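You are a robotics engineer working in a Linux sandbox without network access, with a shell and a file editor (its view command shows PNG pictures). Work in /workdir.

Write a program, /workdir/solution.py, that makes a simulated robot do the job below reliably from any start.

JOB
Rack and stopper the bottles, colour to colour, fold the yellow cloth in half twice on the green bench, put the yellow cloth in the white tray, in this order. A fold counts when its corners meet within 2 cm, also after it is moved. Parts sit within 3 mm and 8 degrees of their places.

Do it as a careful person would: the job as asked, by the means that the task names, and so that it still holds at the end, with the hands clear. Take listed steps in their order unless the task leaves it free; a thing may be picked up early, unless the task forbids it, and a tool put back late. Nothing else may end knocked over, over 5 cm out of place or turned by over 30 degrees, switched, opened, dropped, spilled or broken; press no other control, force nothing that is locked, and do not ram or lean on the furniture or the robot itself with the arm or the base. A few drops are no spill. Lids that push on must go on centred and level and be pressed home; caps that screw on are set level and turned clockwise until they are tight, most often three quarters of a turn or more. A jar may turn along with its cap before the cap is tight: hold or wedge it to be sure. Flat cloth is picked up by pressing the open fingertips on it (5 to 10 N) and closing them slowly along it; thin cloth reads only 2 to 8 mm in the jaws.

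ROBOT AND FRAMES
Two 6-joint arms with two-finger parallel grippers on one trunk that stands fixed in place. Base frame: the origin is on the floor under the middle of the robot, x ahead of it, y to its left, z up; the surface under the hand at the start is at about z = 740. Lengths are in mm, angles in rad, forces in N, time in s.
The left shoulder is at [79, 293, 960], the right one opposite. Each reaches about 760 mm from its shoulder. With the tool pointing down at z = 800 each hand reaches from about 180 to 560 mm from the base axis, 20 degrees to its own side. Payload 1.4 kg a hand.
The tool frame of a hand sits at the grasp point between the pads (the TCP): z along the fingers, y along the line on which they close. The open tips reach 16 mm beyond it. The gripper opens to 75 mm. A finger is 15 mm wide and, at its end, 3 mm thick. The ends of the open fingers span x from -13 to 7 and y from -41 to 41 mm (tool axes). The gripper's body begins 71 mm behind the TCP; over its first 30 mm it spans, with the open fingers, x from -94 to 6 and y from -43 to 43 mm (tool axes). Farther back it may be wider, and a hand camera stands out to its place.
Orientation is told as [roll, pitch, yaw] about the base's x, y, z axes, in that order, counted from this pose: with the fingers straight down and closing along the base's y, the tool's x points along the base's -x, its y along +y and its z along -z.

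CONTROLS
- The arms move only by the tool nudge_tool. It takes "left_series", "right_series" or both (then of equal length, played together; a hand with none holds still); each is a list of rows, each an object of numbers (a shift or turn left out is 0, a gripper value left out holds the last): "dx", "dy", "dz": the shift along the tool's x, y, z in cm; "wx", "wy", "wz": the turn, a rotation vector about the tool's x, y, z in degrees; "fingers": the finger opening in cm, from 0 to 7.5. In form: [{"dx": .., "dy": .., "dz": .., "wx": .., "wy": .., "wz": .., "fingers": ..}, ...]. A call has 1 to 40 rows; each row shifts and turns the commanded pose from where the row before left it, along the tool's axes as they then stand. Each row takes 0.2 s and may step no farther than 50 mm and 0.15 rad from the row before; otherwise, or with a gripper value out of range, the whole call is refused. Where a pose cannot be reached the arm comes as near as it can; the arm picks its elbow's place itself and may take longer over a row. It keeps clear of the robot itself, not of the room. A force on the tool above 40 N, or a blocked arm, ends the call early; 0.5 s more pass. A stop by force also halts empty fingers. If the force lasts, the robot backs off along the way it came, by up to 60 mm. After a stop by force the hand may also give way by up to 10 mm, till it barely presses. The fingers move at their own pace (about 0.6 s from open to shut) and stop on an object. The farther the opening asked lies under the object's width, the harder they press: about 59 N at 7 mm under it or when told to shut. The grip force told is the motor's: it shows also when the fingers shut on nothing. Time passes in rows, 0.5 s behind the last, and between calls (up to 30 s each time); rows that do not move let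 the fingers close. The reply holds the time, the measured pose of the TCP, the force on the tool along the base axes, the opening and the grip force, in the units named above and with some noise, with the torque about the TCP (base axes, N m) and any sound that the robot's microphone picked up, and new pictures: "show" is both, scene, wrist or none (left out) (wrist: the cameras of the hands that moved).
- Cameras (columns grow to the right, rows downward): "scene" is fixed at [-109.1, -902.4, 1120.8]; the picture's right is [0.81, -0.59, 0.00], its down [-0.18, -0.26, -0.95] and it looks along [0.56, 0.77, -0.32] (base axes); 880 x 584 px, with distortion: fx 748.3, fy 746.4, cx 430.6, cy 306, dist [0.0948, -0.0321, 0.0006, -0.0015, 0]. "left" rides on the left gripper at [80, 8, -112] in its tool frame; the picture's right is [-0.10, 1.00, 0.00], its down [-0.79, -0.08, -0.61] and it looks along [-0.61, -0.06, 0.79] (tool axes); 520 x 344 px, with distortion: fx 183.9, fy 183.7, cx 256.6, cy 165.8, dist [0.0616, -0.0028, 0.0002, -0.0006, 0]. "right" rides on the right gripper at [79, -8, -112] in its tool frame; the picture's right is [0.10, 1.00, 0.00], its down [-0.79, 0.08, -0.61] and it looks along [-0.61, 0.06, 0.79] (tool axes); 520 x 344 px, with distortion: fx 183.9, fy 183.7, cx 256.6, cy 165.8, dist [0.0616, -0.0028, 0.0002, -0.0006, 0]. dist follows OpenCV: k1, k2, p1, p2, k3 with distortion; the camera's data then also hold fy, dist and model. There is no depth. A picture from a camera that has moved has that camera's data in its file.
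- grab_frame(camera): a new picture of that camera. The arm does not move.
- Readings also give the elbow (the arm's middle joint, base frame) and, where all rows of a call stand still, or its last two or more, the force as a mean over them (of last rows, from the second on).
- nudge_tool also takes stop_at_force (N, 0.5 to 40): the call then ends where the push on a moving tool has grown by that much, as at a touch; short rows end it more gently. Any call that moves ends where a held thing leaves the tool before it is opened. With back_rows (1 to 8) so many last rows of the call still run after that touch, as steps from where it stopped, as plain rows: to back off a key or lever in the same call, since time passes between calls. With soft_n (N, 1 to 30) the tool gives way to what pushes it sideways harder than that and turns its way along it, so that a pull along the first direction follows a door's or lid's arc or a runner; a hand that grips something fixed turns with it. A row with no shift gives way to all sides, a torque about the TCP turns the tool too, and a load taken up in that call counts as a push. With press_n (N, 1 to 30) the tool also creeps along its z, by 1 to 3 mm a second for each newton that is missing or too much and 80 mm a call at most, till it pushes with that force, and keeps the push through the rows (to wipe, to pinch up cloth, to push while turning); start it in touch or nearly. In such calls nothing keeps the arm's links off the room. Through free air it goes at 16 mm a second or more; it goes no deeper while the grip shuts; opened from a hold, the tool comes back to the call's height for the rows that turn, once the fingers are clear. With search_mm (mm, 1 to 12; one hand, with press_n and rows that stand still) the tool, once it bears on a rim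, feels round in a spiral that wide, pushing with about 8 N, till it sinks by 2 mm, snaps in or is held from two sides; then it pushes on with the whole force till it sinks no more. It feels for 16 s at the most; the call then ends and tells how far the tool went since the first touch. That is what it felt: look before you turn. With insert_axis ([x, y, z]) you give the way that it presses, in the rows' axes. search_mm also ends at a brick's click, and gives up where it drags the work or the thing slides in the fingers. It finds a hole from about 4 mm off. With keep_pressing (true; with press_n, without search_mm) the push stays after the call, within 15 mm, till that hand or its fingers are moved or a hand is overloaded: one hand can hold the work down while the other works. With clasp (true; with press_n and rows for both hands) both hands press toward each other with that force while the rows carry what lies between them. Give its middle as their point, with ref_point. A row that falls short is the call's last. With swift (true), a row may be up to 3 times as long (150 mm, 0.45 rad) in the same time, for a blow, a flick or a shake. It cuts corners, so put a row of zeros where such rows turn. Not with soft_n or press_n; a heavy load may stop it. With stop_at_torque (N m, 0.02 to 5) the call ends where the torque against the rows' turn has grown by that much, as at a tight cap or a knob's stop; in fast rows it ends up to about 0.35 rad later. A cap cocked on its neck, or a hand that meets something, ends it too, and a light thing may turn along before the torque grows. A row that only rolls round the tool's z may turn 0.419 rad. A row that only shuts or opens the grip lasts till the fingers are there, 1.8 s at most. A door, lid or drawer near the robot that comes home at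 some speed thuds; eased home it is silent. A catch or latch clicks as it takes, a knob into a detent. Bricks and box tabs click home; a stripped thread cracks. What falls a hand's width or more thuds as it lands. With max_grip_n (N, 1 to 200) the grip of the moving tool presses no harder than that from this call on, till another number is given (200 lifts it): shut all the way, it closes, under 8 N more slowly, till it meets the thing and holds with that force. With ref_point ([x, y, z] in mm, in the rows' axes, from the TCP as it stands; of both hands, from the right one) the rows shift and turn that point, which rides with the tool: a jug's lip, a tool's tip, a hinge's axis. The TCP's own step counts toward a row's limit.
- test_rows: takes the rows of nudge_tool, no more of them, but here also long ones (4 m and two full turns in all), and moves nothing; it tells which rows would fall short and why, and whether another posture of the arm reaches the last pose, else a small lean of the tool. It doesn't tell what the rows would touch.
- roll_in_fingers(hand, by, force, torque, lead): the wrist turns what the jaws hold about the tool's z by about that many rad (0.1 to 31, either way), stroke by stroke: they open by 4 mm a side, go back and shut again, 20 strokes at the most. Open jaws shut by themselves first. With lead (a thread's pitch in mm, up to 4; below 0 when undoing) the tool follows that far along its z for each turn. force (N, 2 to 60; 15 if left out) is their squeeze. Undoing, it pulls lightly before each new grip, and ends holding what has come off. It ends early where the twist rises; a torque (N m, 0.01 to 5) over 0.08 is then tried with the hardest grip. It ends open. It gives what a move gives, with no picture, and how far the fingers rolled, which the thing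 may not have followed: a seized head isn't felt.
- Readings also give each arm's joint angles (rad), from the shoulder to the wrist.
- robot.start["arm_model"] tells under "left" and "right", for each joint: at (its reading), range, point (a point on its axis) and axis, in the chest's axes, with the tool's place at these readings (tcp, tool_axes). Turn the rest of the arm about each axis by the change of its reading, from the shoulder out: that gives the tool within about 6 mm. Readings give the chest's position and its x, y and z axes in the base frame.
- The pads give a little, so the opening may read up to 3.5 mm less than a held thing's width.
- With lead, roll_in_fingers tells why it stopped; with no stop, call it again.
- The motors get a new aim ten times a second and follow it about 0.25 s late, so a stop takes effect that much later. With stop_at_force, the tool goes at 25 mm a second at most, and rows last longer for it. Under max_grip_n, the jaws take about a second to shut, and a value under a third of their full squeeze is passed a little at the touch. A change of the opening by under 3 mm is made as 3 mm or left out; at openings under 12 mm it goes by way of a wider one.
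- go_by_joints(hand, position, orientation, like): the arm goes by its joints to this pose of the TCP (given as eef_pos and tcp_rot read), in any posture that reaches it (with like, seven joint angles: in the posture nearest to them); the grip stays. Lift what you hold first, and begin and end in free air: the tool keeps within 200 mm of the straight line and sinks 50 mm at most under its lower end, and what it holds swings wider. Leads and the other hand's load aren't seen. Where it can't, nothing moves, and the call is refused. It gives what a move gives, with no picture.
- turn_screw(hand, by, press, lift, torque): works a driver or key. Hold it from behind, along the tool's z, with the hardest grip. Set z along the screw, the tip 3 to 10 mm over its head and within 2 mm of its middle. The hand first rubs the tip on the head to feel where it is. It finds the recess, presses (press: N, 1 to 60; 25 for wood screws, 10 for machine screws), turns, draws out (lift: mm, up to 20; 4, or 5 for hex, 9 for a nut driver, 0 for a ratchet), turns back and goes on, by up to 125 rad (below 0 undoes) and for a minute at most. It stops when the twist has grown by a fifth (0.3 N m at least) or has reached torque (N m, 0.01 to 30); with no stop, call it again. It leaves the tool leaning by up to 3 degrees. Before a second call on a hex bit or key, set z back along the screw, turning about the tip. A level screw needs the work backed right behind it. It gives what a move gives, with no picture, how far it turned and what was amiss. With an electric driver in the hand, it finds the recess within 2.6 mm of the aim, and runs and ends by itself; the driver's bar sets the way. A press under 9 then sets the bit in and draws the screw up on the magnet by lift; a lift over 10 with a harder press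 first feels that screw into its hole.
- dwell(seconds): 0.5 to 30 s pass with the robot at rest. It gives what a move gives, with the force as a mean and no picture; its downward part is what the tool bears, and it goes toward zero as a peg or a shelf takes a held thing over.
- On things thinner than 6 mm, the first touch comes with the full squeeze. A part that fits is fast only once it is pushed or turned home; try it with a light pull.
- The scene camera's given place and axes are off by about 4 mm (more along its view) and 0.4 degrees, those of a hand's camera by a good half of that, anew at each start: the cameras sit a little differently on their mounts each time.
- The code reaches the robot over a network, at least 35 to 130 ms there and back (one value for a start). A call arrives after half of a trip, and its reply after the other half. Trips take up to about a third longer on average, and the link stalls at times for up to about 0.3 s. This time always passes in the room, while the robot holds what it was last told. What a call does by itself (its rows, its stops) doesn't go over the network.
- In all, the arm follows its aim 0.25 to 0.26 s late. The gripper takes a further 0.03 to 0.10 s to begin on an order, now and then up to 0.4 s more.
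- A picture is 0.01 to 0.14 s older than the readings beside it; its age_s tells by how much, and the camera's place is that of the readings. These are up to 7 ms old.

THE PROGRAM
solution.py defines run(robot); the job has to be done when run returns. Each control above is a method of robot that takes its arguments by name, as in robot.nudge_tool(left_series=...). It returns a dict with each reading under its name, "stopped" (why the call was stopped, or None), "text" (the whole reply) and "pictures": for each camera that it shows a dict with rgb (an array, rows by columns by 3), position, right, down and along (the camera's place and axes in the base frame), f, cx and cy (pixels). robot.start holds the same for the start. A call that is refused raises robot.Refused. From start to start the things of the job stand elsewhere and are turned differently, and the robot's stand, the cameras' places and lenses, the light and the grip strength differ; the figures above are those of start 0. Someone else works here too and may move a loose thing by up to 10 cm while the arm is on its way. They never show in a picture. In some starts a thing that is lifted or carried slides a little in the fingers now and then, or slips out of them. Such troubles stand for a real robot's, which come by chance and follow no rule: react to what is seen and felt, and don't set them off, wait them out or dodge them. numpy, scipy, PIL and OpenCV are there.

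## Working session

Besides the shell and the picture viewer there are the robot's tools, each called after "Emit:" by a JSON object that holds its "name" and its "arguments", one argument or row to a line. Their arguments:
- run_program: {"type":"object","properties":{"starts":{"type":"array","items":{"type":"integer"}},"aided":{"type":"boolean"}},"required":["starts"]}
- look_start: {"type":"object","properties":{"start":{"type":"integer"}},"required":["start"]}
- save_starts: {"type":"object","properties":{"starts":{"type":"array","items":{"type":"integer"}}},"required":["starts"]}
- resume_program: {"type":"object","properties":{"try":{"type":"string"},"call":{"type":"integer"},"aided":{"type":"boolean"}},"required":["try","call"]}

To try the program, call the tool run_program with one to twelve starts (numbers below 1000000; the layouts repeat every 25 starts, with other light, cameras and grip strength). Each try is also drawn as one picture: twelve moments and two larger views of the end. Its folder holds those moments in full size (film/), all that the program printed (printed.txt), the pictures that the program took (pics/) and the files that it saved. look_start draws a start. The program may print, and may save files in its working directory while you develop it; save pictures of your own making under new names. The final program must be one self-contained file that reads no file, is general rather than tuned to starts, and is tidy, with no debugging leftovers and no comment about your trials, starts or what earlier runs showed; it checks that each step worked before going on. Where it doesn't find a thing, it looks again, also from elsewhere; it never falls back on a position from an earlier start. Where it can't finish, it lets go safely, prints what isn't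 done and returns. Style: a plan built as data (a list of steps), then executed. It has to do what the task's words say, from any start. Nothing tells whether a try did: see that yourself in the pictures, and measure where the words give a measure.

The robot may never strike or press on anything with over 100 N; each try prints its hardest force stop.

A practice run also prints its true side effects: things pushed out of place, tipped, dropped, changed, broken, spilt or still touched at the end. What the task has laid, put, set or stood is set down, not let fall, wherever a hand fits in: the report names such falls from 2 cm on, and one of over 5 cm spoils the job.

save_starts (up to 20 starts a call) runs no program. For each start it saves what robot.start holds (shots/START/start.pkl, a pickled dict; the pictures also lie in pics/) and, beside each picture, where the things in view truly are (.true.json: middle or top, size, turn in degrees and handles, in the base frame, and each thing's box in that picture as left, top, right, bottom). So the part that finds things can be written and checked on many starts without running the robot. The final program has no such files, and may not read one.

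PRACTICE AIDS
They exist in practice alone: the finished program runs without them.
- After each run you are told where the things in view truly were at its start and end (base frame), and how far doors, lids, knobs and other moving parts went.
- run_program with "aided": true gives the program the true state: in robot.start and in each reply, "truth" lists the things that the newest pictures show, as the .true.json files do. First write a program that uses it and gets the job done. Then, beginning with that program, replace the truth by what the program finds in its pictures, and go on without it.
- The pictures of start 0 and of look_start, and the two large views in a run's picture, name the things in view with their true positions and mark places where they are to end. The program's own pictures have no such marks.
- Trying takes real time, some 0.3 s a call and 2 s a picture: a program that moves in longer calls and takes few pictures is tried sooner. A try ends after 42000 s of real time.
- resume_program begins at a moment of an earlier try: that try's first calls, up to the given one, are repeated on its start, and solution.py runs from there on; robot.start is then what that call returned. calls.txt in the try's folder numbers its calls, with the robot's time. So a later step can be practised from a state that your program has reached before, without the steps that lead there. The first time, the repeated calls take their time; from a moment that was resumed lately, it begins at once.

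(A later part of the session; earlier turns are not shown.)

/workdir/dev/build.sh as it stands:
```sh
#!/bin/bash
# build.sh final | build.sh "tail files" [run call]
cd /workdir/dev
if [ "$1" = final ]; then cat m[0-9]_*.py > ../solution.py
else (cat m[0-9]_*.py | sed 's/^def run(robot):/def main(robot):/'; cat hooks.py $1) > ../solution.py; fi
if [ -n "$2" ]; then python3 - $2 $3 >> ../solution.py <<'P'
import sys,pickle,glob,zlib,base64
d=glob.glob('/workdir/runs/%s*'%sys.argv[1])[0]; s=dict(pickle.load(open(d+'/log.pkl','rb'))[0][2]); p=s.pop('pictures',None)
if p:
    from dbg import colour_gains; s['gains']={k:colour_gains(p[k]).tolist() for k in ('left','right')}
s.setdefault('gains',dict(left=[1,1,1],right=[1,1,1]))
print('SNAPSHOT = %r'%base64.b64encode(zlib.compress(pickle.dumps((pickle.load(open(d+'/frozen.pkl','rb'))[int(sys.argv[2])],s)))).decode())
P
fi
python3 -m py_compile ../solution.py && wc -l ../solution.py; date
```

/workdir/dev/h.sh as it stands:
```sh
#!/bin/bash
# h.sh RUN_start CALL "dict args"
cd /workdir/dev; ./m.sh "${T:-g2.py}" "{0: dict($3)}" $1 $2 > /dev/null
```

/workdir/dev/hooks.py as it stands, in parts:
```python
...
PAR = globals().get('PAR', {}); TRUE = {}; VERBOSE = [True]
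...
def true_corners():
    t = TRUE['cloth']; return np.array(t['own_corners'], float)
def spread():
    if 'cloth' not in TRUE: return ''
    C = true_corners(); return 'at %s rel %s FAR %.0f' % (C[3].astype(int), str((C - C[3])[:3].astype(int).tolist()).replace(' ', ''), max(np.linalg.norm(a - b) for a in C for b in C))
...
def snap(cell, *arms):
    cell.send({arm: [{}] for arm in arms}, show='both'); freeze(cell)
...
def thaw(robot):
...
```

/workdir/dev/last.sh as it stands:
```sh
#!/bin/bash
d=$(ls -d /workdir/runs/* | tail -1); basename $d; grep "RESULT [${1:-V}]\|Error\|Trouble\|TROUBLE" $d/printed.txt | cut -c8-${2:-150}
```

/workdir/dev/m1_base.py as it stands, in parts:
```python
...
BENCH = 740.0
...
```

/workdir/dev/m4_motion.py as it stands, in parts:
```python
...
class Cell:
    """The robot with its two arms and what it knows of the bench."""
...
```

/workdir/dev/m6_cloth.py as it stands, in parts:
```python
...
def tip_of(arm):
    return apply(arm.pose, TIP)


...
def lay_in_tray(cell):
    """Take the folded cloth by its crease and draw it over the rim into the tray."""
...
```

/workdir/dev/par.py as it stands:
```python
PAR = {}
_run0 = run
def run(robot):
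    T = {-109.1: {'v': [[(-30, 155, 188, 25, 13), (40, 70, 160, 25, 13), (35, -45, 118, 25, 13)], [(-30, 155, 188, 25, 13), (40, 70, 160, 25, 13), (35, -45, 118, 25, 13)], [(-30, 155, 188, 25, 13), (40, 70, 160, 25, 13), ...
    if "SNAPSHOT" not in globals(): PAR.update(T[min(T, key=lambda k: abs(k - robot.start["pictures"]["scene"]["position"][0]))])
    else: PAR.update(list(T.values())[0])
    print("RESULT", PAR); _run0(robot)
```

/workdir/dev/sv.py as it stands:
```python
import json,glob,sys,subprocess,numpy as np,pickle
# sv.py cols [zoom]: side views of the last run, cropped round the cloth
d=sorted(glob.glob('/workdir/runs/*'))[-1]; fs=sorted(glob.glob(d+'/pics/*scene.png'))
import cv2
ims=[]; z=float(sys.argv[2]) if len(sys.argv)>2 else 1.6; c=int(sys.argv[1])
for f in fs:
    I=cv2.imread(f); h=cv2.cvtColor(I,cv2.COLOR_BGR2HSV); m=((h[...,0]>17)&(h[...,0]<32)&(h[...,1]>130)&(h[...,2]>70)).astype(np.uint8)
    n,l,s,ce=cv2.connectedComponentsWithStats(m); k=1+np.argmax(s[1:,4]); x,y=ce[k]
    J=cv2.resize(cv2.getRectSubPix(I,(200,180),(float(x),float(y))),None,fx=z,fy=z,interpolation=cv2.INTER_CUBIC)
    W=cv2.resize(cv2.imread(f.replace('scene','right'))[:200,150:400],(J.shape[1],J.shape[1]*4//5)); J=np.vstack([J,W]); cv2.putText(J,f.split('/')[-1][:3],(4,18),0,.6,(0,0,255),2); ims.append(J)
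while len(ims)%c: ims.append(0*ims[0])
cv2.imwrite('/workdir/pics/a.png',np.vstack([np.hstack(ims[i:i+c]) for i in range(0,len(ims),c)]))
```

Emit:
{"name": "run_program", "arguments": {
  "starts": [128,129,130,131,132,133,134,135,136,137,138,139],
  "aided": true
}}

```text
start 128: the program ran to its end; ended at 213 s after 105 calls; force stops 0; side effects: none; picture: runs/124_start128/film.png
truly, at the start (base frame, mm): bottle rack middle [440.0, 210.0, 753.0], turned -90.0 degrees; red density bottle middle [641.0, 131.0, 783.0], turned -86.0 degrees; red stopper middle [566.0, 198.0, 765.0], turned -86.0 degrees; blue density bottle middle [631.0, 275.0, 783.0], turned -86.0 degrees; blue stopper middle [571.0, 126.0, 765.0], turned -86.0 degrees; black density bottle middle [636.0, 203.0, 783.0], turned -86.0 degrees; black stopper middle [561.0, 270.0, 765.0], turned -86.0 degrees; yellow cloth middle [514.0, -110.0, 741.0], its own corners [[367.0, -276.0, 741.0], [664.0, -279.0, 742.0], [662.0, 60.0, 741.0], [364.0, 56.0, 746.0]], 100% lying open; green bench top [520.0, -110.0, 740.0], turned -90.0 degrees; cloth tray top [510.0, -440.0, 744.0], turned -90.0 degrees; white tray middle [510.0, -440.0, 752.0], turned -90.0 degrees
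truly, at the end (base frame, mm): bottle rack middle [440.0, 210.0, 753.0], turned -90.0 degrees; red density bottle middle [641.0, 131.0, 783.0], turned -86.0 degrees; red stopper middle [566.0, 198.0, 765.0], turned -86.0 degrees; blue density bottle middle [631.0, 275.0, 783.0], turned -86.0 degrees; blue stopper middle [571.0, 126.0, 765.0], turned -86.0 degrees; black density bottle middle [636.0, 203.0, 783.0], turned -86.0 degrees; black stopper middle [561.0, 270.0, 765.0], turned -86.0 degrees; yellow cloth middle [502.0, -439.0, 748.0], its own corners [[587.0, -378.0, 747.0], [585.0, -378.0, 745.0], [588.0, -372.0, 749.0], [585.0, -374.0, 747.0]], 26% lying open; green bench top [520.0, -110.0, 740.0], turned -90.0 degrees; cloth tray top [510.0, -440.0, 744.0], turned -90.0 degrees; white tray middle [510.0, -440.0, 752.0], turned -90.0 degrees

start 129: the program ran to its end; ended at 208 s after 105 calls; force stops 0; side effects: none; picture: runs/124_start129/film.png
truly, at the start (base frame, mm): bottle rack middle [440.0, 260.0, 753.0], turned -90.0 degrees; red density bottle middle [624.0, 176.0, 783.0], turned -89.0 degrees; red stopper middle [553.0, 247.0, 765.0], turned -89.0 degrees; blue density bottle middle [622.0, 320.0, 783.0], turned -89.0 degrees; blue stopper middle [554.0, 175.0, 765.0], turned -89.0 degrees; black density bottle middle [623.0, 248.0, 783.0], turned -89.0 degrees; black stopper middle [552.0, 319.0, 765.0], turned -89.0 degrees; yellow cloth middle [514.0, -60.0, 741.0], its own corners [[367.0, -226.0, 741.0], [664.0, -229.0, 742.0], [662.0, 110.0, 741.0], [364.0, 106.0, 746.0]], 100% lying open; green bench top [520.0, -60.0, 740.0], turned -90.0 degrees; cloth tray top [510.0, -390.0, 744.0], turned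 -90.0 degrees
truly, at the end (base frame, mm): bottle rack middle [440.0, 260.0, 753.0], turned -90.0 degrees; red density bottle middle [624.0, 176.0, 783.0], turned -89.0 degrees; red stopper middle [553.0, 247.0, 765.0], turned -89.0 degrees; blue density bottle middle [622.0, 320.0, 783.0], turned -89.0 degrees; blue stopper middle [554.0, 175.0, 765.0], turned -89.0 degrees; black density bottle middle [623.0, 248.0, 783.0], turned -89.0 degrees; black stopper middle [552.0, 319.0, 765.0], turned -89.0 degrees; yellow cloth middle [506.0, -388.0, 750.0], its own corners [[582.0, -318.0, 746.0], [585.0, -325.0, 745.0], [595.0, -320.0, 745.0], [575.0, -313.0, 747.0]], 27% lying open; green bench top [520.0, -60.0, 740.0], turned -90.0 degrees; cloth tray top [510.0, -390.0, 744.0], turned -90.0 degrees; white tray middle [510.0, -390.0, 752.0], turned -90.0 degrees

start 130: the program ran to its end; ended at 212 s after 106 calls; force stops 0; side effects: none; picture: runs/124_start130/film.png
truly, at the start (base frame, mm): bottle rack middle [440.0, 360.0, 753.0], turned -90.0 degrees; red density bottle middle [620.0, 288.0, 783.0], turned -90.0 degrees; red stopper middle [550.0, 360.0, 765.0], turned -90.0 degrees; blue density bottle middle [620.0, 432.0, 783.0], turned -90.0 degrees; blue stopper middle [550.0, 288.0, 765.0], turned -90.0 degrees; black density bottle middle [620.0, 360.0, 783.0], turned -90.0 degrees; black stopper middle [550.0, 432.0, 765.0], turned -90.0 degrees; yellow cloth middle [514.0, 40.0, 741.0], its own corners [[367.0, -126.0, 741.0], [664.0, -129.0, 742.0], [662.0, 210.0, 741.0], [364.0, 206.0, 746.0]], 100% lying open; green bench top [520.0, 40.0, 740.0], turned -90.0 degrees; cloth tray top [510.0, -290.0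, 744.0], turned -90.0 degrees; white tray middle [510.0, -290.0, 752.0], turned -90.0 degrees
truly, at the end (base frame, mm): bottle rack middle [440.0, 360.0, 753.0], turned -90.0 degrees; red density bottle middle [620.0, 288.0, 783.0], turned -90.0 degrees; red stopper middle [550.0, 360.0, 765.0], turned -90.0 degrees; blue density bottle middle [620.0, 432.0, 783.0], turned -90.0 degrees; blue stopper middle [550.0, 288.0, 765.0], turned -90.0 degrees; black density bottle middle [620.0, 360.0, 783.0], turned -90.0 degrees; black stopper middle [550.0, 432.0, 765.0], turned -90.0 degrees; yellow cloth middle [494.0, -294.0, 748.0], its own corners [[577.0, -226.0, 747.0], [578.0, -229.0, 745.0], [571.0, -218.0, 749.0], [569.0, -222.0, 748.0]], 27% lying open; green bench top [520.0, 40.0, 740.0], turned -90.0 degrees; cloth tray top [510.0, -290.0, 744.0], turned -90.0 degrees; white tray middle [510.0, -290.0, 752.0], turned -90.0 degrees; bottle tray middle [590.0, 360.0, 748.0], turned -90.0 degrees; density bottle leaflet middle [784.0, -31.0, 873.0], turned -89.0 degrees
truly, parts that move: chest of test sheets this monday drawer slides from 0 (shut) to 260 (open) mm: 0 at the start, 0 to 0 on the way, 0 at the end

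start 131: the program ran to its end; ended at 232 s after 119 calls; force stops 0; side effects: none; picture: runs/124_start131/film.png
truly, at the start (base frame, mm): bottle rack middle [440.0, 310.0, 753.0], turned -90.0 degrees; red density bottle middle [626.0, 231.0, 783.0], turned -89.0 degrees; red stopper middle [555.0, 303.0, 765.0], turned -89.0 degrees; blue density bottle middle [624.0, 375.0, 783.0], turned -89.0 degrees; blue stopper middle [556.0, 231.0, 765.0], turned -89.0 degrees; black density bottle middle [625.0, 303.0, 783.0], turned -89.0 degrees; black stopper middle [554.0, 375.0, 765.0], turned -89.0 degrees; yellow cloth middle [514.0, -10.0, 741.0], its own corners [[367.0, -176.0, 741.0], [664.0, -179.0, 742.0], [662.0, 160.0, 741.0], [364.0, 156.0, 746.0]], 100% lying open; green bench top [520.0, -10.0, 740.0], turned -90.0 degrees; cloth tray top [510.0, -340.0, 744.0], turned -90.0 degrees; white tray middle [510.0, -340.0, 752.0], turned -90.0 degrees
truly, at the end (base frame, mm): bottle rack middle [440.0, 310.0, 753.0], turned -90.0 degrees; red density bottle middle [626.0, 231.0, 783.0], turned -89.0 degrees; red stopper middle [555.0, 303.0, 765.0], turned -89.0 degrees; blue density bottle middle [624.0, 375.0, 783.0], turned -89.0 degrees; blue stopper middle [556.0, 231.0, 765.0], turned -89.0 degrees; black density bottle middle [625.0, 303.0, 783.0], turned -89.0 degrees; black stopper middle [554.0, 375.0, 765.0], turned -89.0 degrees; yellow cloth middle [499.0, -339.0, 748.0], its own corners [[572.0, -266.0, 746.0], [573.0, -272.0, 745.0], [589.0, -273.0, 747.0], [584.0, -269.0, 745.0]], 27% lying open; green bench top [520.0, -10.0, 740.0], turned -90.0 degrees; cloth tray top [510.0, -340.0, 744.0], turned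 -90.0 degrees; white tray middle [510.0, -340.0, 752.0], turned -90.0 degrees; bottle tray middle [595.0, 303.0, 748.0], turned -89.0 degrees

start 132: the program ran to its end; ended at 230 s after 111 calls; force stops 0; side effects: none; picture: runs/124_start132/film.png
truly, at the start (base frame, mm): bottle rack middle [440.0, 360.0, 753.0], turned -90.0 degrees; red density bottle middle [622.0, 281.0, 783.0], turned -92.0 degrees; red stopper middle [554.0, 355.0, 765.0], turned -92.0 degrees; blue density bottle middle [626.0, 425.0, 783.0], turned -92.0 degrees; blue stopper middle [552.0, 284.0, 765.0], turned -92.0 degrees; black density bottle middle [624.0, 353.0, 783.0], turned -92.0 degrees; black stopper middle [556.0, 427.0, 765.0], turned -92.0 degrees; yellow cloth middle [514.0, 40.0, 741.0], its own corners [[367.0, -126.0, 741.0], [664.0, -129.0, 742.0], [662.0, 210.0, 741.0], [364.0, 206.0, 746.0]], 100% lying open; green bench top [520.0, 40.0, 740.0], turned -90.0 degrees; cloth tray top [510.0, -290.0, 744.0], turned -90.0 degrees; white tray middle [510.0, -290.0, 752.0], turned -90.0 degrees
truly, at the end (base frame, mm): bottle rack middle [440.0, 360.0, 753.0], turned -90.0 degrees; red density bottle middle [622.0, 281.0, 783.0], turned -92.0 degrees; red stopper middle [554.0, 355.0, 765.0], turned -92.0 degrees; blue density bottle middle [626.0, 425.0, 783.0], turned -92.0 degrees; blue stopper middle [552.0, 284.0, 765.0], turned -92.0 degrees; black density bottle middle [624.0, 353.0, 783.0], turned -92.0 degrees; black stopper middle [556.0, 427.0, 765.0], turned -92.0 degrees; yellow cloth middle [493.0, -290.0, 748.0], its own corners [[565.0, -214.0, 746.0], [563.0, -221.0, 745.0], [576.0, -217.0, 749.0], [572.0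, -216.0, 748.0]], 27% lying open; green bench top [520.0, 40.0, 740.0], turned -90.0 degrees; cloth tray top [510.0, -290.0, 744.0], turned -90.0 degrees; white tray middle [510.0, -290.0, 752.0], turned -90.0 degrees; bottle tray middle [594.0, 354.0, 748.0], turned -92.0 degrees
truly, parts that move: chest of test sheets this monday drawer slides from 0 (shut) to 260 (open) mm: 0 at the start, 0 to 0 on the way, 0 at the end; chest of test sheets this tuesday drawer slides from 0 (shut) to 260 (open) mm: 0 at the start, 0 to 0 on the way, 0 at the end

start 133: the program ran to its end; ended at 227 s after 113 calls; force stops 0; side effects: none; picture: runs/124_start133/film.png
truly, at the start (base frame, mm): bottle rack middle [440.0, 210.0, 753.0], turned -90.0 degrees; red density bottle middle [632.0, 119.0, 783.0], turned -90.0 degrees; red stopper middle [562.0, 191.0, 765.0], turned -90.0 degrees; blue density bottle middle [631.0, 263.0, 783.0], turned -90.0 degrees; blue stopper middle [562.0, 119.0, 765.0], turned -90.0 degrees; black density bottle middle [632.0, 191.0, 783.0], turned -90.0 degrees; black stopper middle [561.0, 263.0, 765.0], turned -90.0 degrees; yellow cloth middle [514.0, -110.0, 741.0], its own corners [[367.0, -276.0, 741.0], [664.0, -279.0, 742.0], [662.0, 60.0, 741.0], [364.0, 56.0, 746.0]], 100% lying open; green bench top [520.0, -110.0, 740.0], turned -90.0 degrees; cloth tray top [510.0, -440.0, 744.0], turned -90.0 degrees
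truly, at the end (base frame, mm): bottle rack middle [440.0, 210.0, 753.0], turned -90.0 degrees; red density bottle middle [632.0, 119.0, 783.0], turned -90.0 degrees; red stopper middle [562.0, 191.0, 765.0], turned -90.0 degrees; blue density bottle middle [631.0, 263.0, 783.0], turned -90.0 degrees; blue stopper middle [562.0, 119.0, 765.0], turned -90.0 degrees; black density bottle middle [632.0, 191.0, 783.0], turned -90.0 degrees; black stopper middle [561.0, 263.0, 765.0], turned -90.0 degrees; yellow cloth middle [503.0, -438.0, 748.0], its own corners [[579.0, -367.0, 747.0], [586.0, -378.0, 745.0], [593.0, -375.0, 747.0], [590.0, -372.0, 745.0]], 27% lying open; green bench top [520.0, -110.0, 740.0], turned -90.0 degrees; cloth tray top [510.0, -440.0, 744.0], turned -90.0 degrees; white tray middle [510.0, -440.0, 752.0], turned -90.0 degrees
truly, parts that move: chest of test sheets this monday drawer slides from 0 (shut) to 260 (open) mm: 0 at the start, 0 to 0 on the way, 0 at the end

start 134: the program ran to its end; ended at 246 s after 125 calls; force stops 0; side effects: none; picture: runs/124_start134/film.png
truly, at the start (base frame, mm): bottle rack middle [440.0, 310.0, 753.0], turned -90.0 degrees; red density bottle middle [639.0, 221.0, 783.0], turned -87.0 degrees; red stopper middle [565.0, 289.0, 765.0], turned -87.0 degrees; blue density bottle middle [631.0, 365.0, 783.0], turned -87.0 degrees; blue stopper middle [569.0, 217.0, 765.0], turned -87.0 degrees; black density bottle middle [635.0, 293.0, 783.0], turned -87.0 degrees; black stopper middle [561.0, 361.0, 765.0], turned -87.0 degrees; yellow cloth middle [514.0, -10.0, 741.0], its own corners [[367.0, -176.0, 741.0], [664.0, -179.0, 742.0], [662.0, 160.0,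 741.0], [364.0, 156.0, 746.0]], 100% lying open; green bench top [520.0, -10.0, 740.0], turned -90.0 degrees; cloth tray top [510.0, -340.0, 744.0], turned -90.0 degrees
truly, at the end (base frame, mm): bottle rack middle [440.0, 310.0, 753.0], turned -90.0 degrees; red density bottle middle [639.0, 221.0, 783.0], turned -87.0 degrees; red stopper middle [565.0, 289.0, 765.0], turned -87.0 degrees; blue density bottle middle [631.0, 365.0, 783.0], turned -87.0 degrees; blue stopper middle [569.0, 217.0, 765.0], turned -87.0 degrees; black density bottle middle [635.0, 293.0, 783.0], turned -87.0 degrees; black stopper middle [561.0, 361.0, 765.0], turned -87.0 degrees; yellow cloth middle [498.0, -341.0, 748.0], its own corners [[581.0, -275.0, 746.0], [581.0, -278.0, 745.0], [582.0, -273.0, 750.0], [578.0, -276.0, 748.0]], 26% lying open; green bench top [520.0, -10.0, 740.0], turned -90.0 degrees; cloth tray top [510.0, -340.0, 744.0], turned -90.0 degrees; white tray middle [510.0, -340.0, 752.0], turned -90.0 degrees
truly, parts that move: chest of test sheets this monday drawer slides from 0 (shut) to 260 (open) mm: 0 at the start, 0 to 0 on the way, 0 at the end

start 135: the program ran to its end; ended at 225 s after 113 calls; force stops 0; side effects: none; picture: runs/124_start135/film.png
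truly, at the start (base frame, mm): bottle rack middle [440.0, 260.0, 753.0], turned -90.0 degrees; red density bottle middle [639.0, 187.0, 783.0], turned -89.0 degrees; red stopper middle [567.0, 257.0, 765.0], turned -89.0 degrees; blue density bottle middle [635.0, 331.0, 783.0], turned -89.0 degrees; blue stopper middle [569.0, 185.0, 765.0], turned -89.0 degrees; black density bottle middle [637.0, 259.0, 783.0], turned -89.0 degrees; black stopper middle [565.0, 329.0, 765.0], turned -89.0 degrees; yellow cloth middle [514.0, -60.0, 741.0], its own corners [[367.0, -226.0, 741.0], [664.0, -229.0, 742.0], [662.0, 110.0, 741.0], [364.0, 106.0, 746.0]], 100% lying open; green bench top [520.0, -60.0, 740.0], turned -90.0 degrees; cloth tray top [510.0, -390.0, 744.0], turned -90.0 degrees; white tray middle [510.0, -390.0, 752.0], turned -90.0 degrees
truly, at the end (base frame, mm): bottle rack middle [440.0, 260.0, 753.0], turned -90.0 degrees; red density bottle middle [639.0, 187.0, 783.0], turned -89.0 degrees; blue stopper middle [569.0, 185.0, 765.0], turned -89.0 degrees; black density bottle middle [637.0, 259.0, 783.0], turned -89.0 degrees; black stopper middle [565.0, 329.0, 765.0], turned -89.0 degrees; yellow cloth middle [504.0, -393.0, 748.0], its own corners [[580.0, -321.0, 746.0], [582.0, -324.0, 745.0], [581.0, -316.0, 748.0], [578.0, -317.0, 746.0]], 26% lying open; green bench top [520.0, -60.0, 740.0], turned -90.0 degrees; cloth tray top [510.0, -390.0, 744.0], turned -90.0 degrees; white tray middle [510.0, -390.0, 752.0], turned -90.0 degrees

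start 136: the program ran to its end; ended at 231 s after 117 calls; force stops 0; side effects: none; picture: runs/124_start136/film.png
truly, at the start (base frame, mm): bottle rack middle [440.0, 260.0, 753.0], turned -90.0 degrees; red density bottle middle [630.0, 167.0, 783.0], turned -89.0 degrees; red stopper middle [559.0, 238.0, 765.0], turned -89.0 degrees; blue density bottle middle [627.0, 311.0, 783.0], turned -89.0 degrees; blue stopper middle [560.0, 166.0, 765.0], turned -89.0 degrees; black density bottle middle [629.0, 239.0, 783.0], turned -89.0 degrees; black stopper middle [557.0, 310.0, 765.0], turned -89.0 degrees; yellow cloth middle [514.0, -60.0, 741.0], its own corners [[367.0, -226.0, 741.0], [664.0, -229.0, 742.0], [662.0, 110.0, 741.0], [364.0, 106.0, 746.0]], 100% lying open; green bench top [520.0, -60.0, 740.0], turned -90.0 degrees; cloth tray top [510.0, -390.0, 744.0], turned -90.0 degrees
truly, at the end (base frame, mm): bottle rack middle [440.0, 260.0, 753.0], turned -90.0 degrees; red density bottle middle [630.0, 167.0, 783.0], turned -89.0 degrees; red stopper middle [559.0, 238.0, 765.0], turned -89.0 degrees; blue density bottle middle [627.0, 311.0, 783.0], turned -89.0 degrees; blue stopper middle [560.0, 166.0, 765.0], turned -89.0 degrees; black density bottle middle [629.0, 239.0, 783.0], turned -89.0 degrees; black stopper middle [557.0, 310.0, 765.0], turned -89.0 degrees; yellow cloth middle [493.0, -393.0, 748.0], its own corners [[574.0, -324.0, 747.0], [572.0, -327.0, 745.0], [573.0, -321.0, 750.0], [572.0, -323.0, 748.0]], 26% lying open; green bench top [520.0, -60.0, 740.0], turned -90.0 degrees; cloth tray top [510.0, -390.0, 744.0], turned -90.0 degrees; white tray middle [510.0, -390.0, 752.0], turned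 -90.0 degrees

start 137: the program ran to its end; ended at 207 s after 105 calls; force stops 0; side effects: none; picture: runs/124_start137/film.png
truly, at the start (base frame, mm): bottle rack middle [440.0, 260.0, 753.0], turned -90.0 degrees; red density bottle middle [644.0, 195.0, 783.0], turned -89.0 degrees; red stopper middle [573.0, 266.0, 765.0], turned -89.0 degrees; blue density bottle middle [642.0, 339.0, 783.0], turned -89.0 degrees; blue stopper middle [574.0, 194.0, 765.0], turned -89.0 degrees; black density bottle middle [643.0, 267.0, 783.0], turned -89.0 degrees; black stopper middle [572.0, 338.0, 765.0], turned -89.0 degrees; yellow cloth middle [514.0, -60.0, 741.0], its own corners [[367.0, -226.0, 741.0], [664.0, -229.0, 742.0], [662.0, 110.0, 741.0], [364.0, 106.0, 746.0]], 100% lying open; green bench top [520.0, -60.0, 740.0], turned -90.0 degrees; cloth tray top [510.0, -390.0, 744.0], turned -90.0 degrees
truly, at the end (base frame, mm): bottle rack middle [440.0, 260.0, 753.0], turned -90.0 degrees; red density bottle middle [644.0, 195.0, 783.0], turned -89.0 degrees; red stopper middle [573.0, 266.0, 765.0], turned -89.0 degrees; blue density bottle middle [642.0, 339.0, 783.0], turned -89.0 degrees; blue stopper middle [574.0, 194.0, 765.0], turned -89.0 degrees; black density bottle middle [643.0, 267.0, 783.0], turned -89.0 degrees; black stopper middle [572.0, 338.0, 765.0], turned -89.0 degrees; yellow cloth middle [504.0, -388.0, 749.0], its own corners [[591.0, -330.0, 746.0], [593.0, -336.0, 745.0], [597.0, -324.0, 747.0], [569.0, -317.0, 747.0]], 27% lying open; green bench top [520.0, -60.0, 740.0], turned -90.0 degrees; cloth tray top [510.0, -390.0, 744.0], turned -90.0 degrees; white tray middle [510.0, -390.0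, 752.0], turned -90.0 degrees

start 138: the program ran to its end; ended at 210 s after 105 calls; force stops 0; side effects: none; picture: runs/124_start138/film.png
truly, at the start (base frame, mm): bottle rack middle [440.0, 260.0, 753.0], turned -90.0 degrees; red density bottle middle [637.0, 188.0, 783.0], turned -92.0 degrees; red stopper middle [570.0, 263.0, 765.0], turned -92.0 degrees; blue density bottle middle [643.0, 332.0, 783.0], turned -92.0 degrees; blue stopper middle [567.0, 191.0, 765.0], turned -92.0 degrees; black density bottle middle [640.0, 260.0, 783.0], turned -92.0 degrees; black stopper middle [573.0, 335.0, 765.0], turned -92.0 degrees; yellow cloth middle [514.0, -60.0, 741.0], its own corners [[367.0, -226.0, 741.0], [664.0, -229.0, 742.0], [662.0, 110.0, 741.0], [364.0, 106.0, 746.0]], 100% lying open; green bench top [520.0, -60.0, 740.0], turned -90.0 degrees; cloth tray top [510.0, -390.0, 744.0], turned -90.0 degrees; white tray middle [510.0, -390.0, 752.0], turned -90.0 degrees
truly, at the end (base frame, mm): bottle rack middle [440.0, 260.0, 753.0], turned -90.0 degrees; red density bottle middle [637.0, 188.0, 783.0], turned -92.0 degrees; red stopper middle [570.0, 263.0, 765.0], turned -92.0 degrees; blue density bottle middle [643.0, 332.0, 783.0], turned -92.0 degrees; blue stopper middle [567.0, 191.0, 765.0], turned -92.0 degrees; black density bottle middle [640.0, 260.0, 783.0], turned -92.0 degrees; black stopper middle [573.0, 335.0, 765.0], turned -92.0 degrees; yellow cloth middle [505.0, -393.0, 748.0], its own corners [[579.0, -319.0, 747.0], [578.0, -320.0, 745.0], [586.0, -318.0, 750.0], [582.0, -319.0, 748.0]], 27% lying open; green bench top [520.0, -60.0, 740.0], turned -90.0 degrees; cloth tray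 top [510.0, -390.0, 744.0], turned -90.0 degrees; white tray middle [510.0, -390.0, 752.0], turned -90.0 degrees

start 139: the program ran to its end; ended at 225 s after 113 calls; force stops 0; side effects: none; picture: runs/124_start139/film.png
truly, at the start (base frame, mm): bottle rack middle [440.0, 160.0, 753.0], turned -90.0 degrees; red density bottle middle [626.0, 81.0, 783.0], turned -91.0 degrees; red stopper middle [557.0, 154.0, 765.0], turned -91.0 degrees; blue density bottle middle [627.0, 225.0, 783.0], turned -91.0 degrees; blue stopper middle [556.0, 82.0, 765.0], turned -91.0 degrees; black density bottle middle [627.0, 153.0, 783.0], turned -91.0 degrees; black stopper middle [557.0, 226.0, 765.0], turned -91.0 degrees; yellow cloth middle [514.0, -160.0, 741.0], its own corners [[367.0, -326.0, 741.0], [664.0, -329.0, 742.0], [662.0, 10.0, 741.0], [364.0, 6.0, 746.0]], 100% lying open; green bench top [520.0, -160.0, 740.0], turned -90.0 degrees; cloth tray top [510.0, -490.0, 744.0], turned -90.0 degrees
truly, at the end (base frame, mm): bottle rack middle [440.0, 160.0, 753.0], turned -90.0 degrees; red density bottle middle [626.0, 81.0, 783.0], turned -91.0 degrees; red stopper middle [557.0, 154.0, 765.0], turned -91.0 degrees; blue density bottle middle [627.0, 225.0, 783.0], turned -91.0 degrees; blue stopper middle [556.0, 82.0, 765.0], turned -91.0 degrees; black density bottle middle [627.0, 153.0, 783.0], turned -91.0 degrees; black stopper middle [557.0, 226.0, 765.0], turned -91.0 degrees; yellow cloth middle [515.0, -492.0, 749.0], its own corners [[594.0, -427.0, 746.0], [601.0, -435.0, 745.0], [606.0, -429.0, 748.0], [603.0, -427.0, 747.0]], 27% lying open; green bench top [520.0, -160.0, 740.0], turned -90.0 degrees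; cloth tray top [510.0, -490.0, 744.0], turned -90.0 degrees; white tray middle [510.0, -490.0, 752.0], turned -90.0 degrees
truly, parts that move: chest of test sheets this monday drawer slides from 0 (shut) to 260 (open) mm: 0 at the start, 0 to 0 on the way, 0 at the end
```

```bash
cd /workdir/dev; ./c.sh 124
```

```text
124/128 |  | f1 R7,-2 L3,0 | in36,-2 | p 14,23/15,24 w4.5 | s3.0 | Q 9 [-5,-1],[-1,-6],[2,2] h-25 | E 8 [2,-4],[0,-4],[3,2]
124/129 |  | f1 R7,-2 L2,1 | in35,0 | p 13,23/14,24 w5.5 | s3.3 | Q 12 [-6,-3],[-3,-7],[3,2] h-23 | E 21 [7,-5],[10,-12],[20,-7]
124/130 |  | f1 R4,-3 L3,-1 | in36,2 | p 10,22/10,23 w6.0 | s3.2 | Q 14 [0,-9],[2,-14],[4,0] h-23 | E 14 [8,-4],[9,-7],[2,4]
124/131 |  | f1 R7,-1 L2,1 | in36,-0 | p 10,20/10,22 w3.8 | s5.6 | Q 13 [-11,0],[-3,-6],[2,1] h-10 | E 18 [-12,3],[-11,-3],[5,-4]
124/132 |  | f1 R7,-1 L2,1 | in34,0 | p 10,20/10,20 w5.4 | s5.8 | Q 11 [-9,1],[-4,-5],[2,2] h-16 | E 14 [-7,2],[-9,-5],[4,-1]
124/133 |  | f1 R5,-1 L2,0 | in36,-1 | p 9,20/10,20 w5.5 | s6.2 | Q 14 [-12,1],[-6,-7],[2,0] h-18 | E 16 [-11,5],[-4,-6],[3,-3]
124/134 |  | f1 R6,-2 L4,-1 | in34,0 | p 31,32/31,34 w3.4 | s3.1 | Q 13 [-2,-4],[3,-9],[5,3] h-23 | E 7 [3,1],[3,-2],[4,3]
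124/135 |  | f1 R5,-4 L3,-1 | in34,1 | p 24,28/24,30 w4.6 | s2.7 | Q 11 [-6,0],[-3,-4],[5,0] h-25 | E 9 [2,-4],[4,-7],[3,1]
124/136 |  | f1 R6,-1 L2,-1 | in34,1 | p 10,22/11,24 w5.5 | s3.0 | Q 11 [0,-6],[2,-11],[2,-1] h-23 | E 8 [2,-1],[0,-4],[1,2]
124/137 |  | f1 R6,-3 L2,0 | in36,2 | p 15,24/15,25 w5.2 | s2.3 | Q 12 [-4,-6],[-1,-10],[3,1] h-24 | E 31 [22,-13],[24,-19],[28,-7]
124/138 |  | f1 R6,-3 L4,0 | in34,1 | p 20,26/20,28 w4.8 | s2.9 | Q 13 [-7,1],[-3,-4],[6,-1] h-26 | E 10 [-3,0],[-4,-1],[4,1]
124/139 |  | f1 R4,-2 L3,1 | in36,0 | p 9,20/10,22 w3.7 | s3.1 | Q 12 [-11,1],[-2,-7],[1,1] h-13 | E 12 [-9,0],[-2,-8],[3,-2]
```

```bash
cd /workdir/dev; cat sc.py; python3 sc.py 124; cat g12.py; cat c4.py; sed -n '/===== put/,$p' ../runs/124_start137/printed.txt | grep -v '^$' | cut -c1-170
```

```text
import sys,glob,re,numpy as np
for r in sys.argv[1:]:
  for d in sorted(glob.glob('/workdir/runs/%s*'%r), key=lambda d:int(d.split('start')[1])):
    t=open(d+'/printed.txt').read(); i=t.find('===== put')
    if i<0: continue
    C=np.array(eval(re.findall(r'CLOTH (\[\[.*?\]\])',t[:i])[-1])); o=[]; last=C[:,:2]-C[3,:2]; n0=re.search(r'#(\d+)',t[i:])[1]
    for m in re.finditer(r'#(\d+) \S+ (\S+) R\[.*?\] t\d+ w(\S+).*\n(?:   CLOTH (\[\[.*?\]\]))?',t[i:]):
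        if m[4]:
            c=np.array(eval(m[4])); c=c[:,:2]-c[3,:2]; dd=c-last
            if np.abs(dd).max()>=5: o.append('%s+%d w%s %s'%(m[2][:5],int(m[1])-int(n0),m[3],str(dd[:3].tolist()).replace(' ','')[1:-1])); last=c
    print(d[-2:],'#%d'%(int(n0)-1),' | '.join(o))
28 #83 trace+11 w2.9 [17,-5],[9,-4],[9,-7] | trace+12 w2.9 [2,-2],[2,-1],[5,-4] | trace+14 w2.9 [-8,4],[-8,8],[-10,8]
29 #83 scoop+7 w5.5 [0,0],[1,0],[2,-7] | trace+11 w3.1 [16,-2],[3,-3],[16,-10] | trace+14 w3.1 [-3,0],[9,-7],[-4,-2] | trace+15 w3.1 [0,-1],[1,1],[5,9] | trace+16 w3.1 [0,2],[-1,5],[-2,0]
30 #84 trace+11 w3.1 [12,2],[13,-1],[2,15] | trace+13 w3.1 [0,0],[-5,-4],[4,-6] | trace+14 w3.1 [-4,2],[-1,7],[-5,-6] | trace+16 w3.1 [0,2],[0,5],[-3,2]
31 #97 trace+9 w5.6 [0,-1],[-1,0],[2,-6] | trace+11 w5.2 [4,7],[-5,6],[1,4] | trace+14 w5.2 [-1,1],[-3,1],[-2,-6] | trace+15 w5.2 [-4,-5],[-3,-6],[2,3]
32 #89 trace+10 w3.6 [0,1],[-1,0],[1,-5] | trace+11 w3.6 [6,2],[-6,6],[9,3] | trace+12 w3.6 [0,0],[0,3],[3,5] | trace+14 w3.2 [0,-2],[0,-6],[-10,-12] | trace+15 w3.2 [-2,-2],[-2,-3],[1,6]
33 #91 trace+9 w6.2 [1,0],[0,0],[3,-6] | trace+11 w6.0 [5,3],[-4,6],[2,10] | trace+14 w6.0 [-3,2],[6,-9],[-5,-6]
34 #103 trace+9 w3.1 [1,0],[0,1],[1,-5] | trace+11 w2.8 [6,2],[3,-3],[3,22] | trace+13 w2.8 [6,-4],[4,-3],[2,0] | trace+14 w2.8 [-7,6],[-6,8],[-6,-18] | trace+16 w2.8 [-1,1],[-1,5],[0,1]
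35 #91 trace+11 w2.7 [12,-4],[5,-12],[2,3] | trace+12 w2.7 [-1,0],[2,6],[0,3] | trace+14 w2.7 [-4,0],[0,-1],[-3,-8]
36 #95 trace+11 w3.0 [1,4],[1,2],[11,7] | trace+13 w3.0 [0,0],[-2,0],[-3,5] | trace+14 w3.0 [2,0],[-3,3],[-7,-10]
37 #83 trace+11 w2.1 [35,-9],[26,-11],[24,-10] | trace+12 w2.1 [-4,-8],[-4,-7],[-2,-6] | trace+13 w2.1 [5,16],[10,14],[3,9] | trace+14 w2.1 [-5,-14],[-4,-19],[-4,-7] | trace+15 w2.1 [-2,10],[1,13],[3,6]
38 #83 trace+10 w2.9 [1,1],[0,1],[-1,-5] | trace+11 w2.9 [5,-7],[-3,-8],[0,26] | trace+12 w2.9 [2,-1],[3,-3],[0,-5] | trace+14 w2.9 [-3,5],[-3,13],[1,-17]
39 #91 trace+11 w3.1 [8,3],[-3,-9],[8,1] | trace+12 w3.1 [0,0],[5,6],[2,3] | trace+13 w3.1 [1,-2],[3,0],[-6,-2] | trace+14 w3.1 [-5,0],[-3,4],[-1,-4]
def main(robot):
    cell = thaw(robot); world, arm = cell.world, cell.right
    near_right, far_right = world.cloth[:2]; heading = bearing(far_right - near_right)
    deep = PAR.get('deep', 11); foot = far_right - PAR.get('inset', CREASE_INSET) * toward(heading) + deep * toward(heading + 90)
    W, roll, tilt = PAR.get('open', 36), PAR.get('roll', 45), 15; b = deep + 16
    lower_tip = lambda width: TIP - [0, width / 2 + 3, 0]
    at = lambda back, height, width=W: tip_at(foot - back * toward(heading + 90), height, tilt, heading, roll, lower_tip(width))
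    cell.move(arm, at(b, 50), fingers=W); c0 = true_corners()
    def note():
        cell.send({arm: [{}]}, show='wrist'); low = apply(arm.pose, lower_tip(arm.width))
        print('RESULT VAR w%.0f tip %.0f,%.0f' % (arm.width, (low[:2] - foot) @ toward(heading + 90), low[2] - BENCH), str((true_corners() - c0)[:, :2].round().astype(int).tolist()).replace(' ', ''), TRUE['cloth']['top_z'])
    cell.move(arm, at(b, 8), step=10); cell.move(arm, at(b, 0), step=4, free=False)
    cell.push([arm], 3); cell.world.touch(arm, lower_tip(W), BENCH, 0.5); cell.push([arm], 0)
    cell.move(arm, at(b, 8), step=4); note()
    cell.move(arm, at(b - 7, 4), at(0, 2.7), step=4, free=False); note()
    for width in (28, 20, 13, 0):
        with suppress(Trouble): cell.glide({arm: [at(0, 4 - 2 * width / W, width)] * 3}, fingers=width, free=False)
        note()
SCOOPS = [('base', {}), ('roll48', dict(roll=48)), ('deep14', dict(deep=14)), ('deep3', dict(deep=3)), ('up8', dict(up=8, deep=10)), ('r45adv', dict(roll=45, adv=8, deep=6))]
def scoop_variant(cell, name, v):
    world, arm = cell.world, cell.right
    near_right, far_right = world.cloth[:2]; heading = bearing(far_right - near_right)
    foot = far_right - v.get('inset', CREASE_INSET) * toward(heading) + v.get('deep', 8) * toward(heading + 90)
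    W, roll, adv, up, tilt = v.get('open', 36), v.get('roll', 35), v.get('adv', 0), v.get('up', 2), v.get('tilt', 15)
    start = v.get('deep', 8) + 16
    lower_tip = lambda width: TIP - [0, width / 2 + 3, 0]
    at = lambda back, height, width=W: tip_at(foot - back * toward(heading + 90), height, tilt, heading, roll, lower_tip(width))
    cell.move(arm, at(start, 50), fingers=W)
    c0 = true_corners(); o = []; T = np.array(TRUE['cloth']['corners']); T = T[np.argsort(T[:, 1])[:2]]; T = T[np.argsort(T[:, 0])]
    n = toward(bearing(T[1] - T[0]) + 90); o.append('in %.0f z%.0f' % ((foot - T[1, :2]) @ n, T[1, 2] - BENCH))
    def note(): d = true_corners() - c0; o.append(str((d[[2, 1, 0]] - d[3])[:, :2].round().astype(int).tolist()).replace(' ', ''))
    cell.move(arm, at(start, 8), step=10)
    cell.move(arm, at(start, 0), step=4, free=False)
    cell.push([arm], 3); cell.world.touch(arm, lower_tip(W), BENCH, 0.5); cell.push([arm], 0)
    cell.move(arm, at(start, 8), step=4)
    cell.move(arm, at(start - 7, v.get('skid', 2.7) + 1.3), at(0, v.get('skid', 2.7)), step=4, free=False)
    if PAR.get('pics'): cell.look(arm, [])
    widths = [*np.linspace(W, 12, 8)[1:], 6, 0]
    postures, leads = arm.plan([at(-adv * (1 - width / W), 2 + up * (1 - width / W), width) for width in widths for _ in range(2)])
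    rows, arm.lead = arm.rows_to(postures, leads), leads[-1]
    for row, width in zip(rows[::2], widths): row["fingers"] = width / 10
    with suppress(Trouble): cell.send({arm: rows}, max_grip_n=200)
    with suppress(Trouble): shut_on_cloth(cell, [arm])
    note(); low = apply(arm.pose, lower_tip(0)); o.append('w%.1f tip %.0f,%.0f' % (arm.width, (low[:2] - foot) @ toward(heading + 90), low[2] - BENCH))
    world.forget_cloth((12, 9, 5, 7)); point = HOME[0]
    def hanging(left, height):
        poses = [tip_at(point + [0, left], height, HANG_TILT, HANG_YAW, roll) for roll in range(HANG_ROLL, 45, 3)]
        return next((goal for goal in poses if arm.room(goal) > 15), poses[-1])
    for stations in ([tip_at(foot, 40, tilt, heading, 35), tip_at(foot + [0, 50], 120, 20, heading, 25), hanging(70, 198), hanging(140, 198), hanging(135, 188)], [hanging(90, 166), hanging(-45, 118), tip_at(point - [0, 140], 12, PINCH_TILT, 4, 32)]):
        cell.trace([{arm: station} for station in stations], step=11)
    w = arm.width; cell.grip([arm], 24); world.forget_cloth((12, 9, 5, 7)); world.cloth_edge = tuple(tip_of(arm)[:2] + [-75, 80]); cell.rise(arm, BENCH + 125, step=12)
    note(); print('RESULT VAR', name, ' '.join(o), 'w%.1f' % w, 'FAR', spread().split('FAR ')[1])
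HOME = []
_lay0 = lay_across
def lay_across(cell, arm): HOME.append(tip_of(arm)[:2]); _lay0(cell, arm)
def main(robot):
    cell = Cell(robot); find_parts(cell); go_on(cell, 7, 9)
    if not attempt(cell, fold_across, PLAN[9]): return
    k = PAR['k']
    for name, v in (SCOOPS + SCOOPS)[k % len(SCOOPS):][:PAR.get('n', 6)]:
        if not attempt(cell, check_quartered, PLAN[9]) or int(spread().split('FAR ')[1]) > 70: return
        try: scoop_variant(cell, name, v)
        except Trouble as t: print('RESULT VAR', name, 'TROUBLE', t); let_go(cell)
===== put the cloth in the white tray
#84 164s move<scoop:1606<lay_in_tray:1642 R[ 382.  -229.4  818. ] t50 w36.3 F[ 0. -0.  1.] 
#85 166s move<scoop:1607<lay_in_tray:1642 R[ 377.5 -229.4  774.5] t49 w36.3 F[-1.  0.  1.] 
#86 167s move<scoop:1608<lay_in_tray:1642 R[ 383.4 -229.7  771.8] t51 w36.1 F[-2.  0.  4.] 
#87 169s push<scoop:1609<lay_in_tray:1642 R[ 385.1 -229.8  771.8] t51 w36.1 F[-4.  0.  4.] 
#88 170s push<scoop:1611<lay_in_tray:1642 R[ 390.1 -230.7  767.4] t51 w36.3 F[-1.  1. -0.] 
#89 171s move<scoop:1612<lay_in_tray:1642 R[ 379.7 -230.4  774.7] t50 w36.3 F[ 2. -0. -3.] 
#90 174s move<scoop:1613<lay_in_tray:1642 R[ 391.3 -208.5  771.3] t50 w36.3 F[-2. -1.  2.] 
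#91 178s scoop<lay_in_tray:1642<attempt:1698 R[ 387.9 -218.1  762.4] t51 w2.3 F[-0.  1.  3.] 
   CLOTH [[488, -83, 742], [491, -87, 741], [495, -75, 745], [492, -77, 743]] 
#92 180s grip<shut_on_cloth:1495<shut_on_cloth:1855 R[ 387.9 -218.1  762.3] t51 w2.3 F[0. 1. 3.] 
RESULT shut [2.3]
RESULT scoop 2.3 at [492 -77 743] rel [[-4,-6,-1],[-1,-10,-2],[3,2,2]] FAR 13
#93 181s trace<lay_in_tray:1644<attempt:1698 R[ 388.7 -220.   794.7] t41 w2.3 F[ 2. -1. -4.] 
   CLOTH [[486, -97, 742], [489, -101, 741], [493, -90, 745], [490, -91, 743]] 
#94 184s trace<lay_in_tray:1644<attempt:1698 R[ 387.5 -167.3  873.5] t32 w2.3 F[ 0. -1. -2.] 
   CLOTH [[474, -120, 742], [475, -125, 741], [482, -113, 743], [478, -115, 741]] 
#95 186s trace<lay_in_tray:1644<attempt:1698 R[ 443.2 -155.7  933.1] t27 w2.1 F[-7. -0. -2.] 
   CLOTH [[496, -134, 762], [490, -140, 761], [492, -128, 761], [465, -119, 757]] 
#96 189s trace<lay_in_tray:1644<attempt:1698 R[ 523.2 -181.2  935.1] t27 w2.1 F[-7. -0. -3.] 
   CLOTH [[575, -167, 763], [569, -172, 763], [573, -159, 763], [548, -144, 760]] 
#97 190s trace<lay_in_tray:1644<attempt:1698 R[ 524.1 -209.5  918. ] t27 w2.1 F[10. -0.  2.] 
   CLOTH [[577, -187, 747], [576, -194, 748], [573, -186, 745], [545, -180, 741]] 
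#98 192s trace<lay_in_tray:1644<attempt:1698 R[ 522.4 -297.7  904.1] t23 w2.1 F[-2.  1.  0.] 
   CLOTH [[581, -250, 741], [581, -262, 741], [578, -242, 741], [554, -229, 741]] 
#99 195s trace<lay_in_tray:1644<attempt:1698 R[ 523.5 -373.8  852.8] t18 w2.1 F[ 2. -0. -0.] 
   CLOTH [[586, -253, 752], [589, -262, 751], [588, -249, 748], [561, -242, 746]] 
#100 198s trace<lay_in_tray:1644<attempt:1698 R[ 522.3 -468.8  783.9] t18 w2.1 F[-11.   7.   2.] 
   CLOTH [[591, -331, 746], [593, -336, 745], [597, -325, 747], [569, -317, 747]] 
#101 200s grip<lay_in_tray:1645<attempt:1698 R[ 521.9 -467.9  784.8] t18 w26.2 F[-3.  2. -0.] 
   CLOTH [[591, -330, 746], [593, -336, 745], [597, -324, 747], [569, -317, 747]] 
#102 203s move<rise:1024<lay_in_tray:1647 R[ 514.8 -466.5  834.6] t19 w26.2 F[10. -4.  1.] 
#103 204s move<rise:1024<check_in_tray:1449 R[ 511.5 -465.8  905.3] t21 w26.2 F[-1.  1. -2.] 
#104 206s move<check_in_tray:1451<attempt:1698 R[ 416.6 -370.9  931.9] t15 w12.2 F[ 6. -1.  2.] 
#105 207s look_both<look:992<check_in_tray:1452 R[ 416.6 -370.7  931.7] t15 w12.2 F[ 3. -2.  2.] 
   seen .........X  corr [0.8 0.3 1.1] [ 0.1 -0.  -0.1] 
RESULT end at [ 569 -317  747] rel [[22,-13,-1],[24,-19,-2],[28,-7,0]] FAR 31
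real time 551
```

```bash
cd /workdir/dev; cat > g18.py <<'E'
_trace0 = Cell.trace
def main(robot):
    cell = thaw(robot); arm = cell.right
    def _t(self, *a, **k):
        _trace0(self, *a, **k); t = tip_of(arm)
        print('RESULT VAR', (t - [0, 0, BENCH]).round(), 'w%.1f' % arm.width, str((true_corners() - [t[0], t[1], BENCH]).round().astype(int).tolist()).replace(' ', ''))
        if PAR.get('pics'): snap(cell, arm)
    Cell.trace = _t
    lay_in_tray(cell); snap(cell, arm); print('RESULT VAR', spread())
E
T=g18.py ./h.sh 124_start137 83 "pics=1"; cat m.sh
```

```text
#!/bin/bash
# m.sh "tails" "{start: dict(...), ...}"  : per-start parameters (dev only), keyed by the scene camera's place
cd /workdir/dev; python3 - "$2" > par.py <<'P'
import sys,pickle
d=eval(sys.argv[1]); T={round(float(pickle.load(open('/workdir/shots/%d/start.pkl'%n,'rb'))['pictures']['scene']['position'][0]),1):v for n,v in d.items()}
print('PAR = {}\n_run0 = run\ndef run(robot):\n    T = %r\n    if "SNAPSHOT" not in globals(): PAR.update(T[min(T, key=lambda k: abs(k - robot.start["pictures"]["scene"]["position"][0]))])\n    else: PAR.update(list(T.values())[0])\n    print("RESULT", PAR); _run0(robot)'%T)
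P
./build.sh "par.py $1" $3 $4
```

Emit:
{"name": "resume_program", "arguments": {
  "try": "124_start137",
  "call": 83,
  "aided": true
}}

```text
start 137: the program ran to its end; ended at 209 s after 28 calls; force stops 0; side effects: none; picture: runs/125_start137/film.png
truly, at the start (base frame, mm): bottle rack middle [440.0, 260.0, 753.0], turned -90.0 degrees; red density bottle middle [644.0, 195.0, 783.0], turned -89.0 degrees; red stopper middle [573.0, 266.0, 765.0], turned -89.0 degrees; blue density bottle middle [642.0, 339.0, 783.0], turned -89.0 degrees; blue stopper middle [574.0, 194.0, 765.0], turned -89.0 degrees; black density bottle middle [643.0, 267.0, 783.0], turned -89.0 degrees; black stopper middle [572.0, 338.0, 765.0], turned -89.0 degrees; yellow cloth middle [514.0, -60.0, 741.0], its own corners [[367.0, -226.0, 741.0], [664.0, -229.0, 742.0], [662.0, 110.0, 741.0], [364.0, 106.0, 746.0]], 100% lying open; green bench top [520.0, -60.0, 740.0], turned -90.0 degrees; cloth tray top [510.0, -390.0, 744.0], turned -90.0 degrees
truly, at the end (base frame, mm): bottle rack middle [440.0, 260.0, 753.0], turned -90.0 degrees; red density bottle middle [644.0, 195.0, 783.0], turned -89.0 degrees; blue density bottle middle [642.0, 339.0, 783.0], turned -89.0 degrees; black stopper middle [572.0, 338.0, 765.0], turned -89.0 degrees; yellow cloth middle [509.0, -381.0, 748.0], its own corners [[598.0, -325.0, 746.0], [599.0, -330.0, 745.0], [597.0, -316.0, 748.0], [595.0, -321.0, 747.0]], 27% lying open; green bench top [520.0, -60.0, 740.0], turned -90.0 degrees; cloth tray top [510.0, -390.0, 744.0], turned -90.0 degrees; white tray middle [510.0, -390.0, 752.0], turned -90.0 degrees
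```

```bash
cd /workdir/dev; ./last.sh; python3 sv.py 5 1.5
```

```text
125_start137
VAR [ 390. -209.   42.] w1.9 [[98,115,2],[100,112,1],[105,114,5],[101,120,3]]
VAR [ 390. -160.  119.] w1.9 [[86,44,2],[88,40,1],[92,43,5],[89,47,3]]
VAR [ 439. -149.  177.] w1.9 [[64,-15,21],[64,-25,24],[65,11,21],[59,-10,21]]
VAR [ 521. -175.  177.] w1.9 [[59,-13,20],[58,-28,24],[61,8,21],[55,-7,20]]
VAR [ 519. -201.  161.] w1.9 [[54,-12,1],[51,-25,3],[55,0,3],[48,-8,2]]
VAR [ 520. -292.  147.] w1.9 [[73,36,4],[75,30,7],[72,42,2],[70,38,3]]
VAR [ 518. -370.   97.] w1.9 [[78,114,18],[79,110,19],[77,122,16],[75,117,16]]
VAR [ 519. -463.   27.] w2.1 [[79,137,6],[80,133,5],[78,146,9],[76,142,7]]
VAR at [ 595 -321  747] rel [[3,-4,-1],[4,-9,-2],[2,5,1]] FAR 14
```

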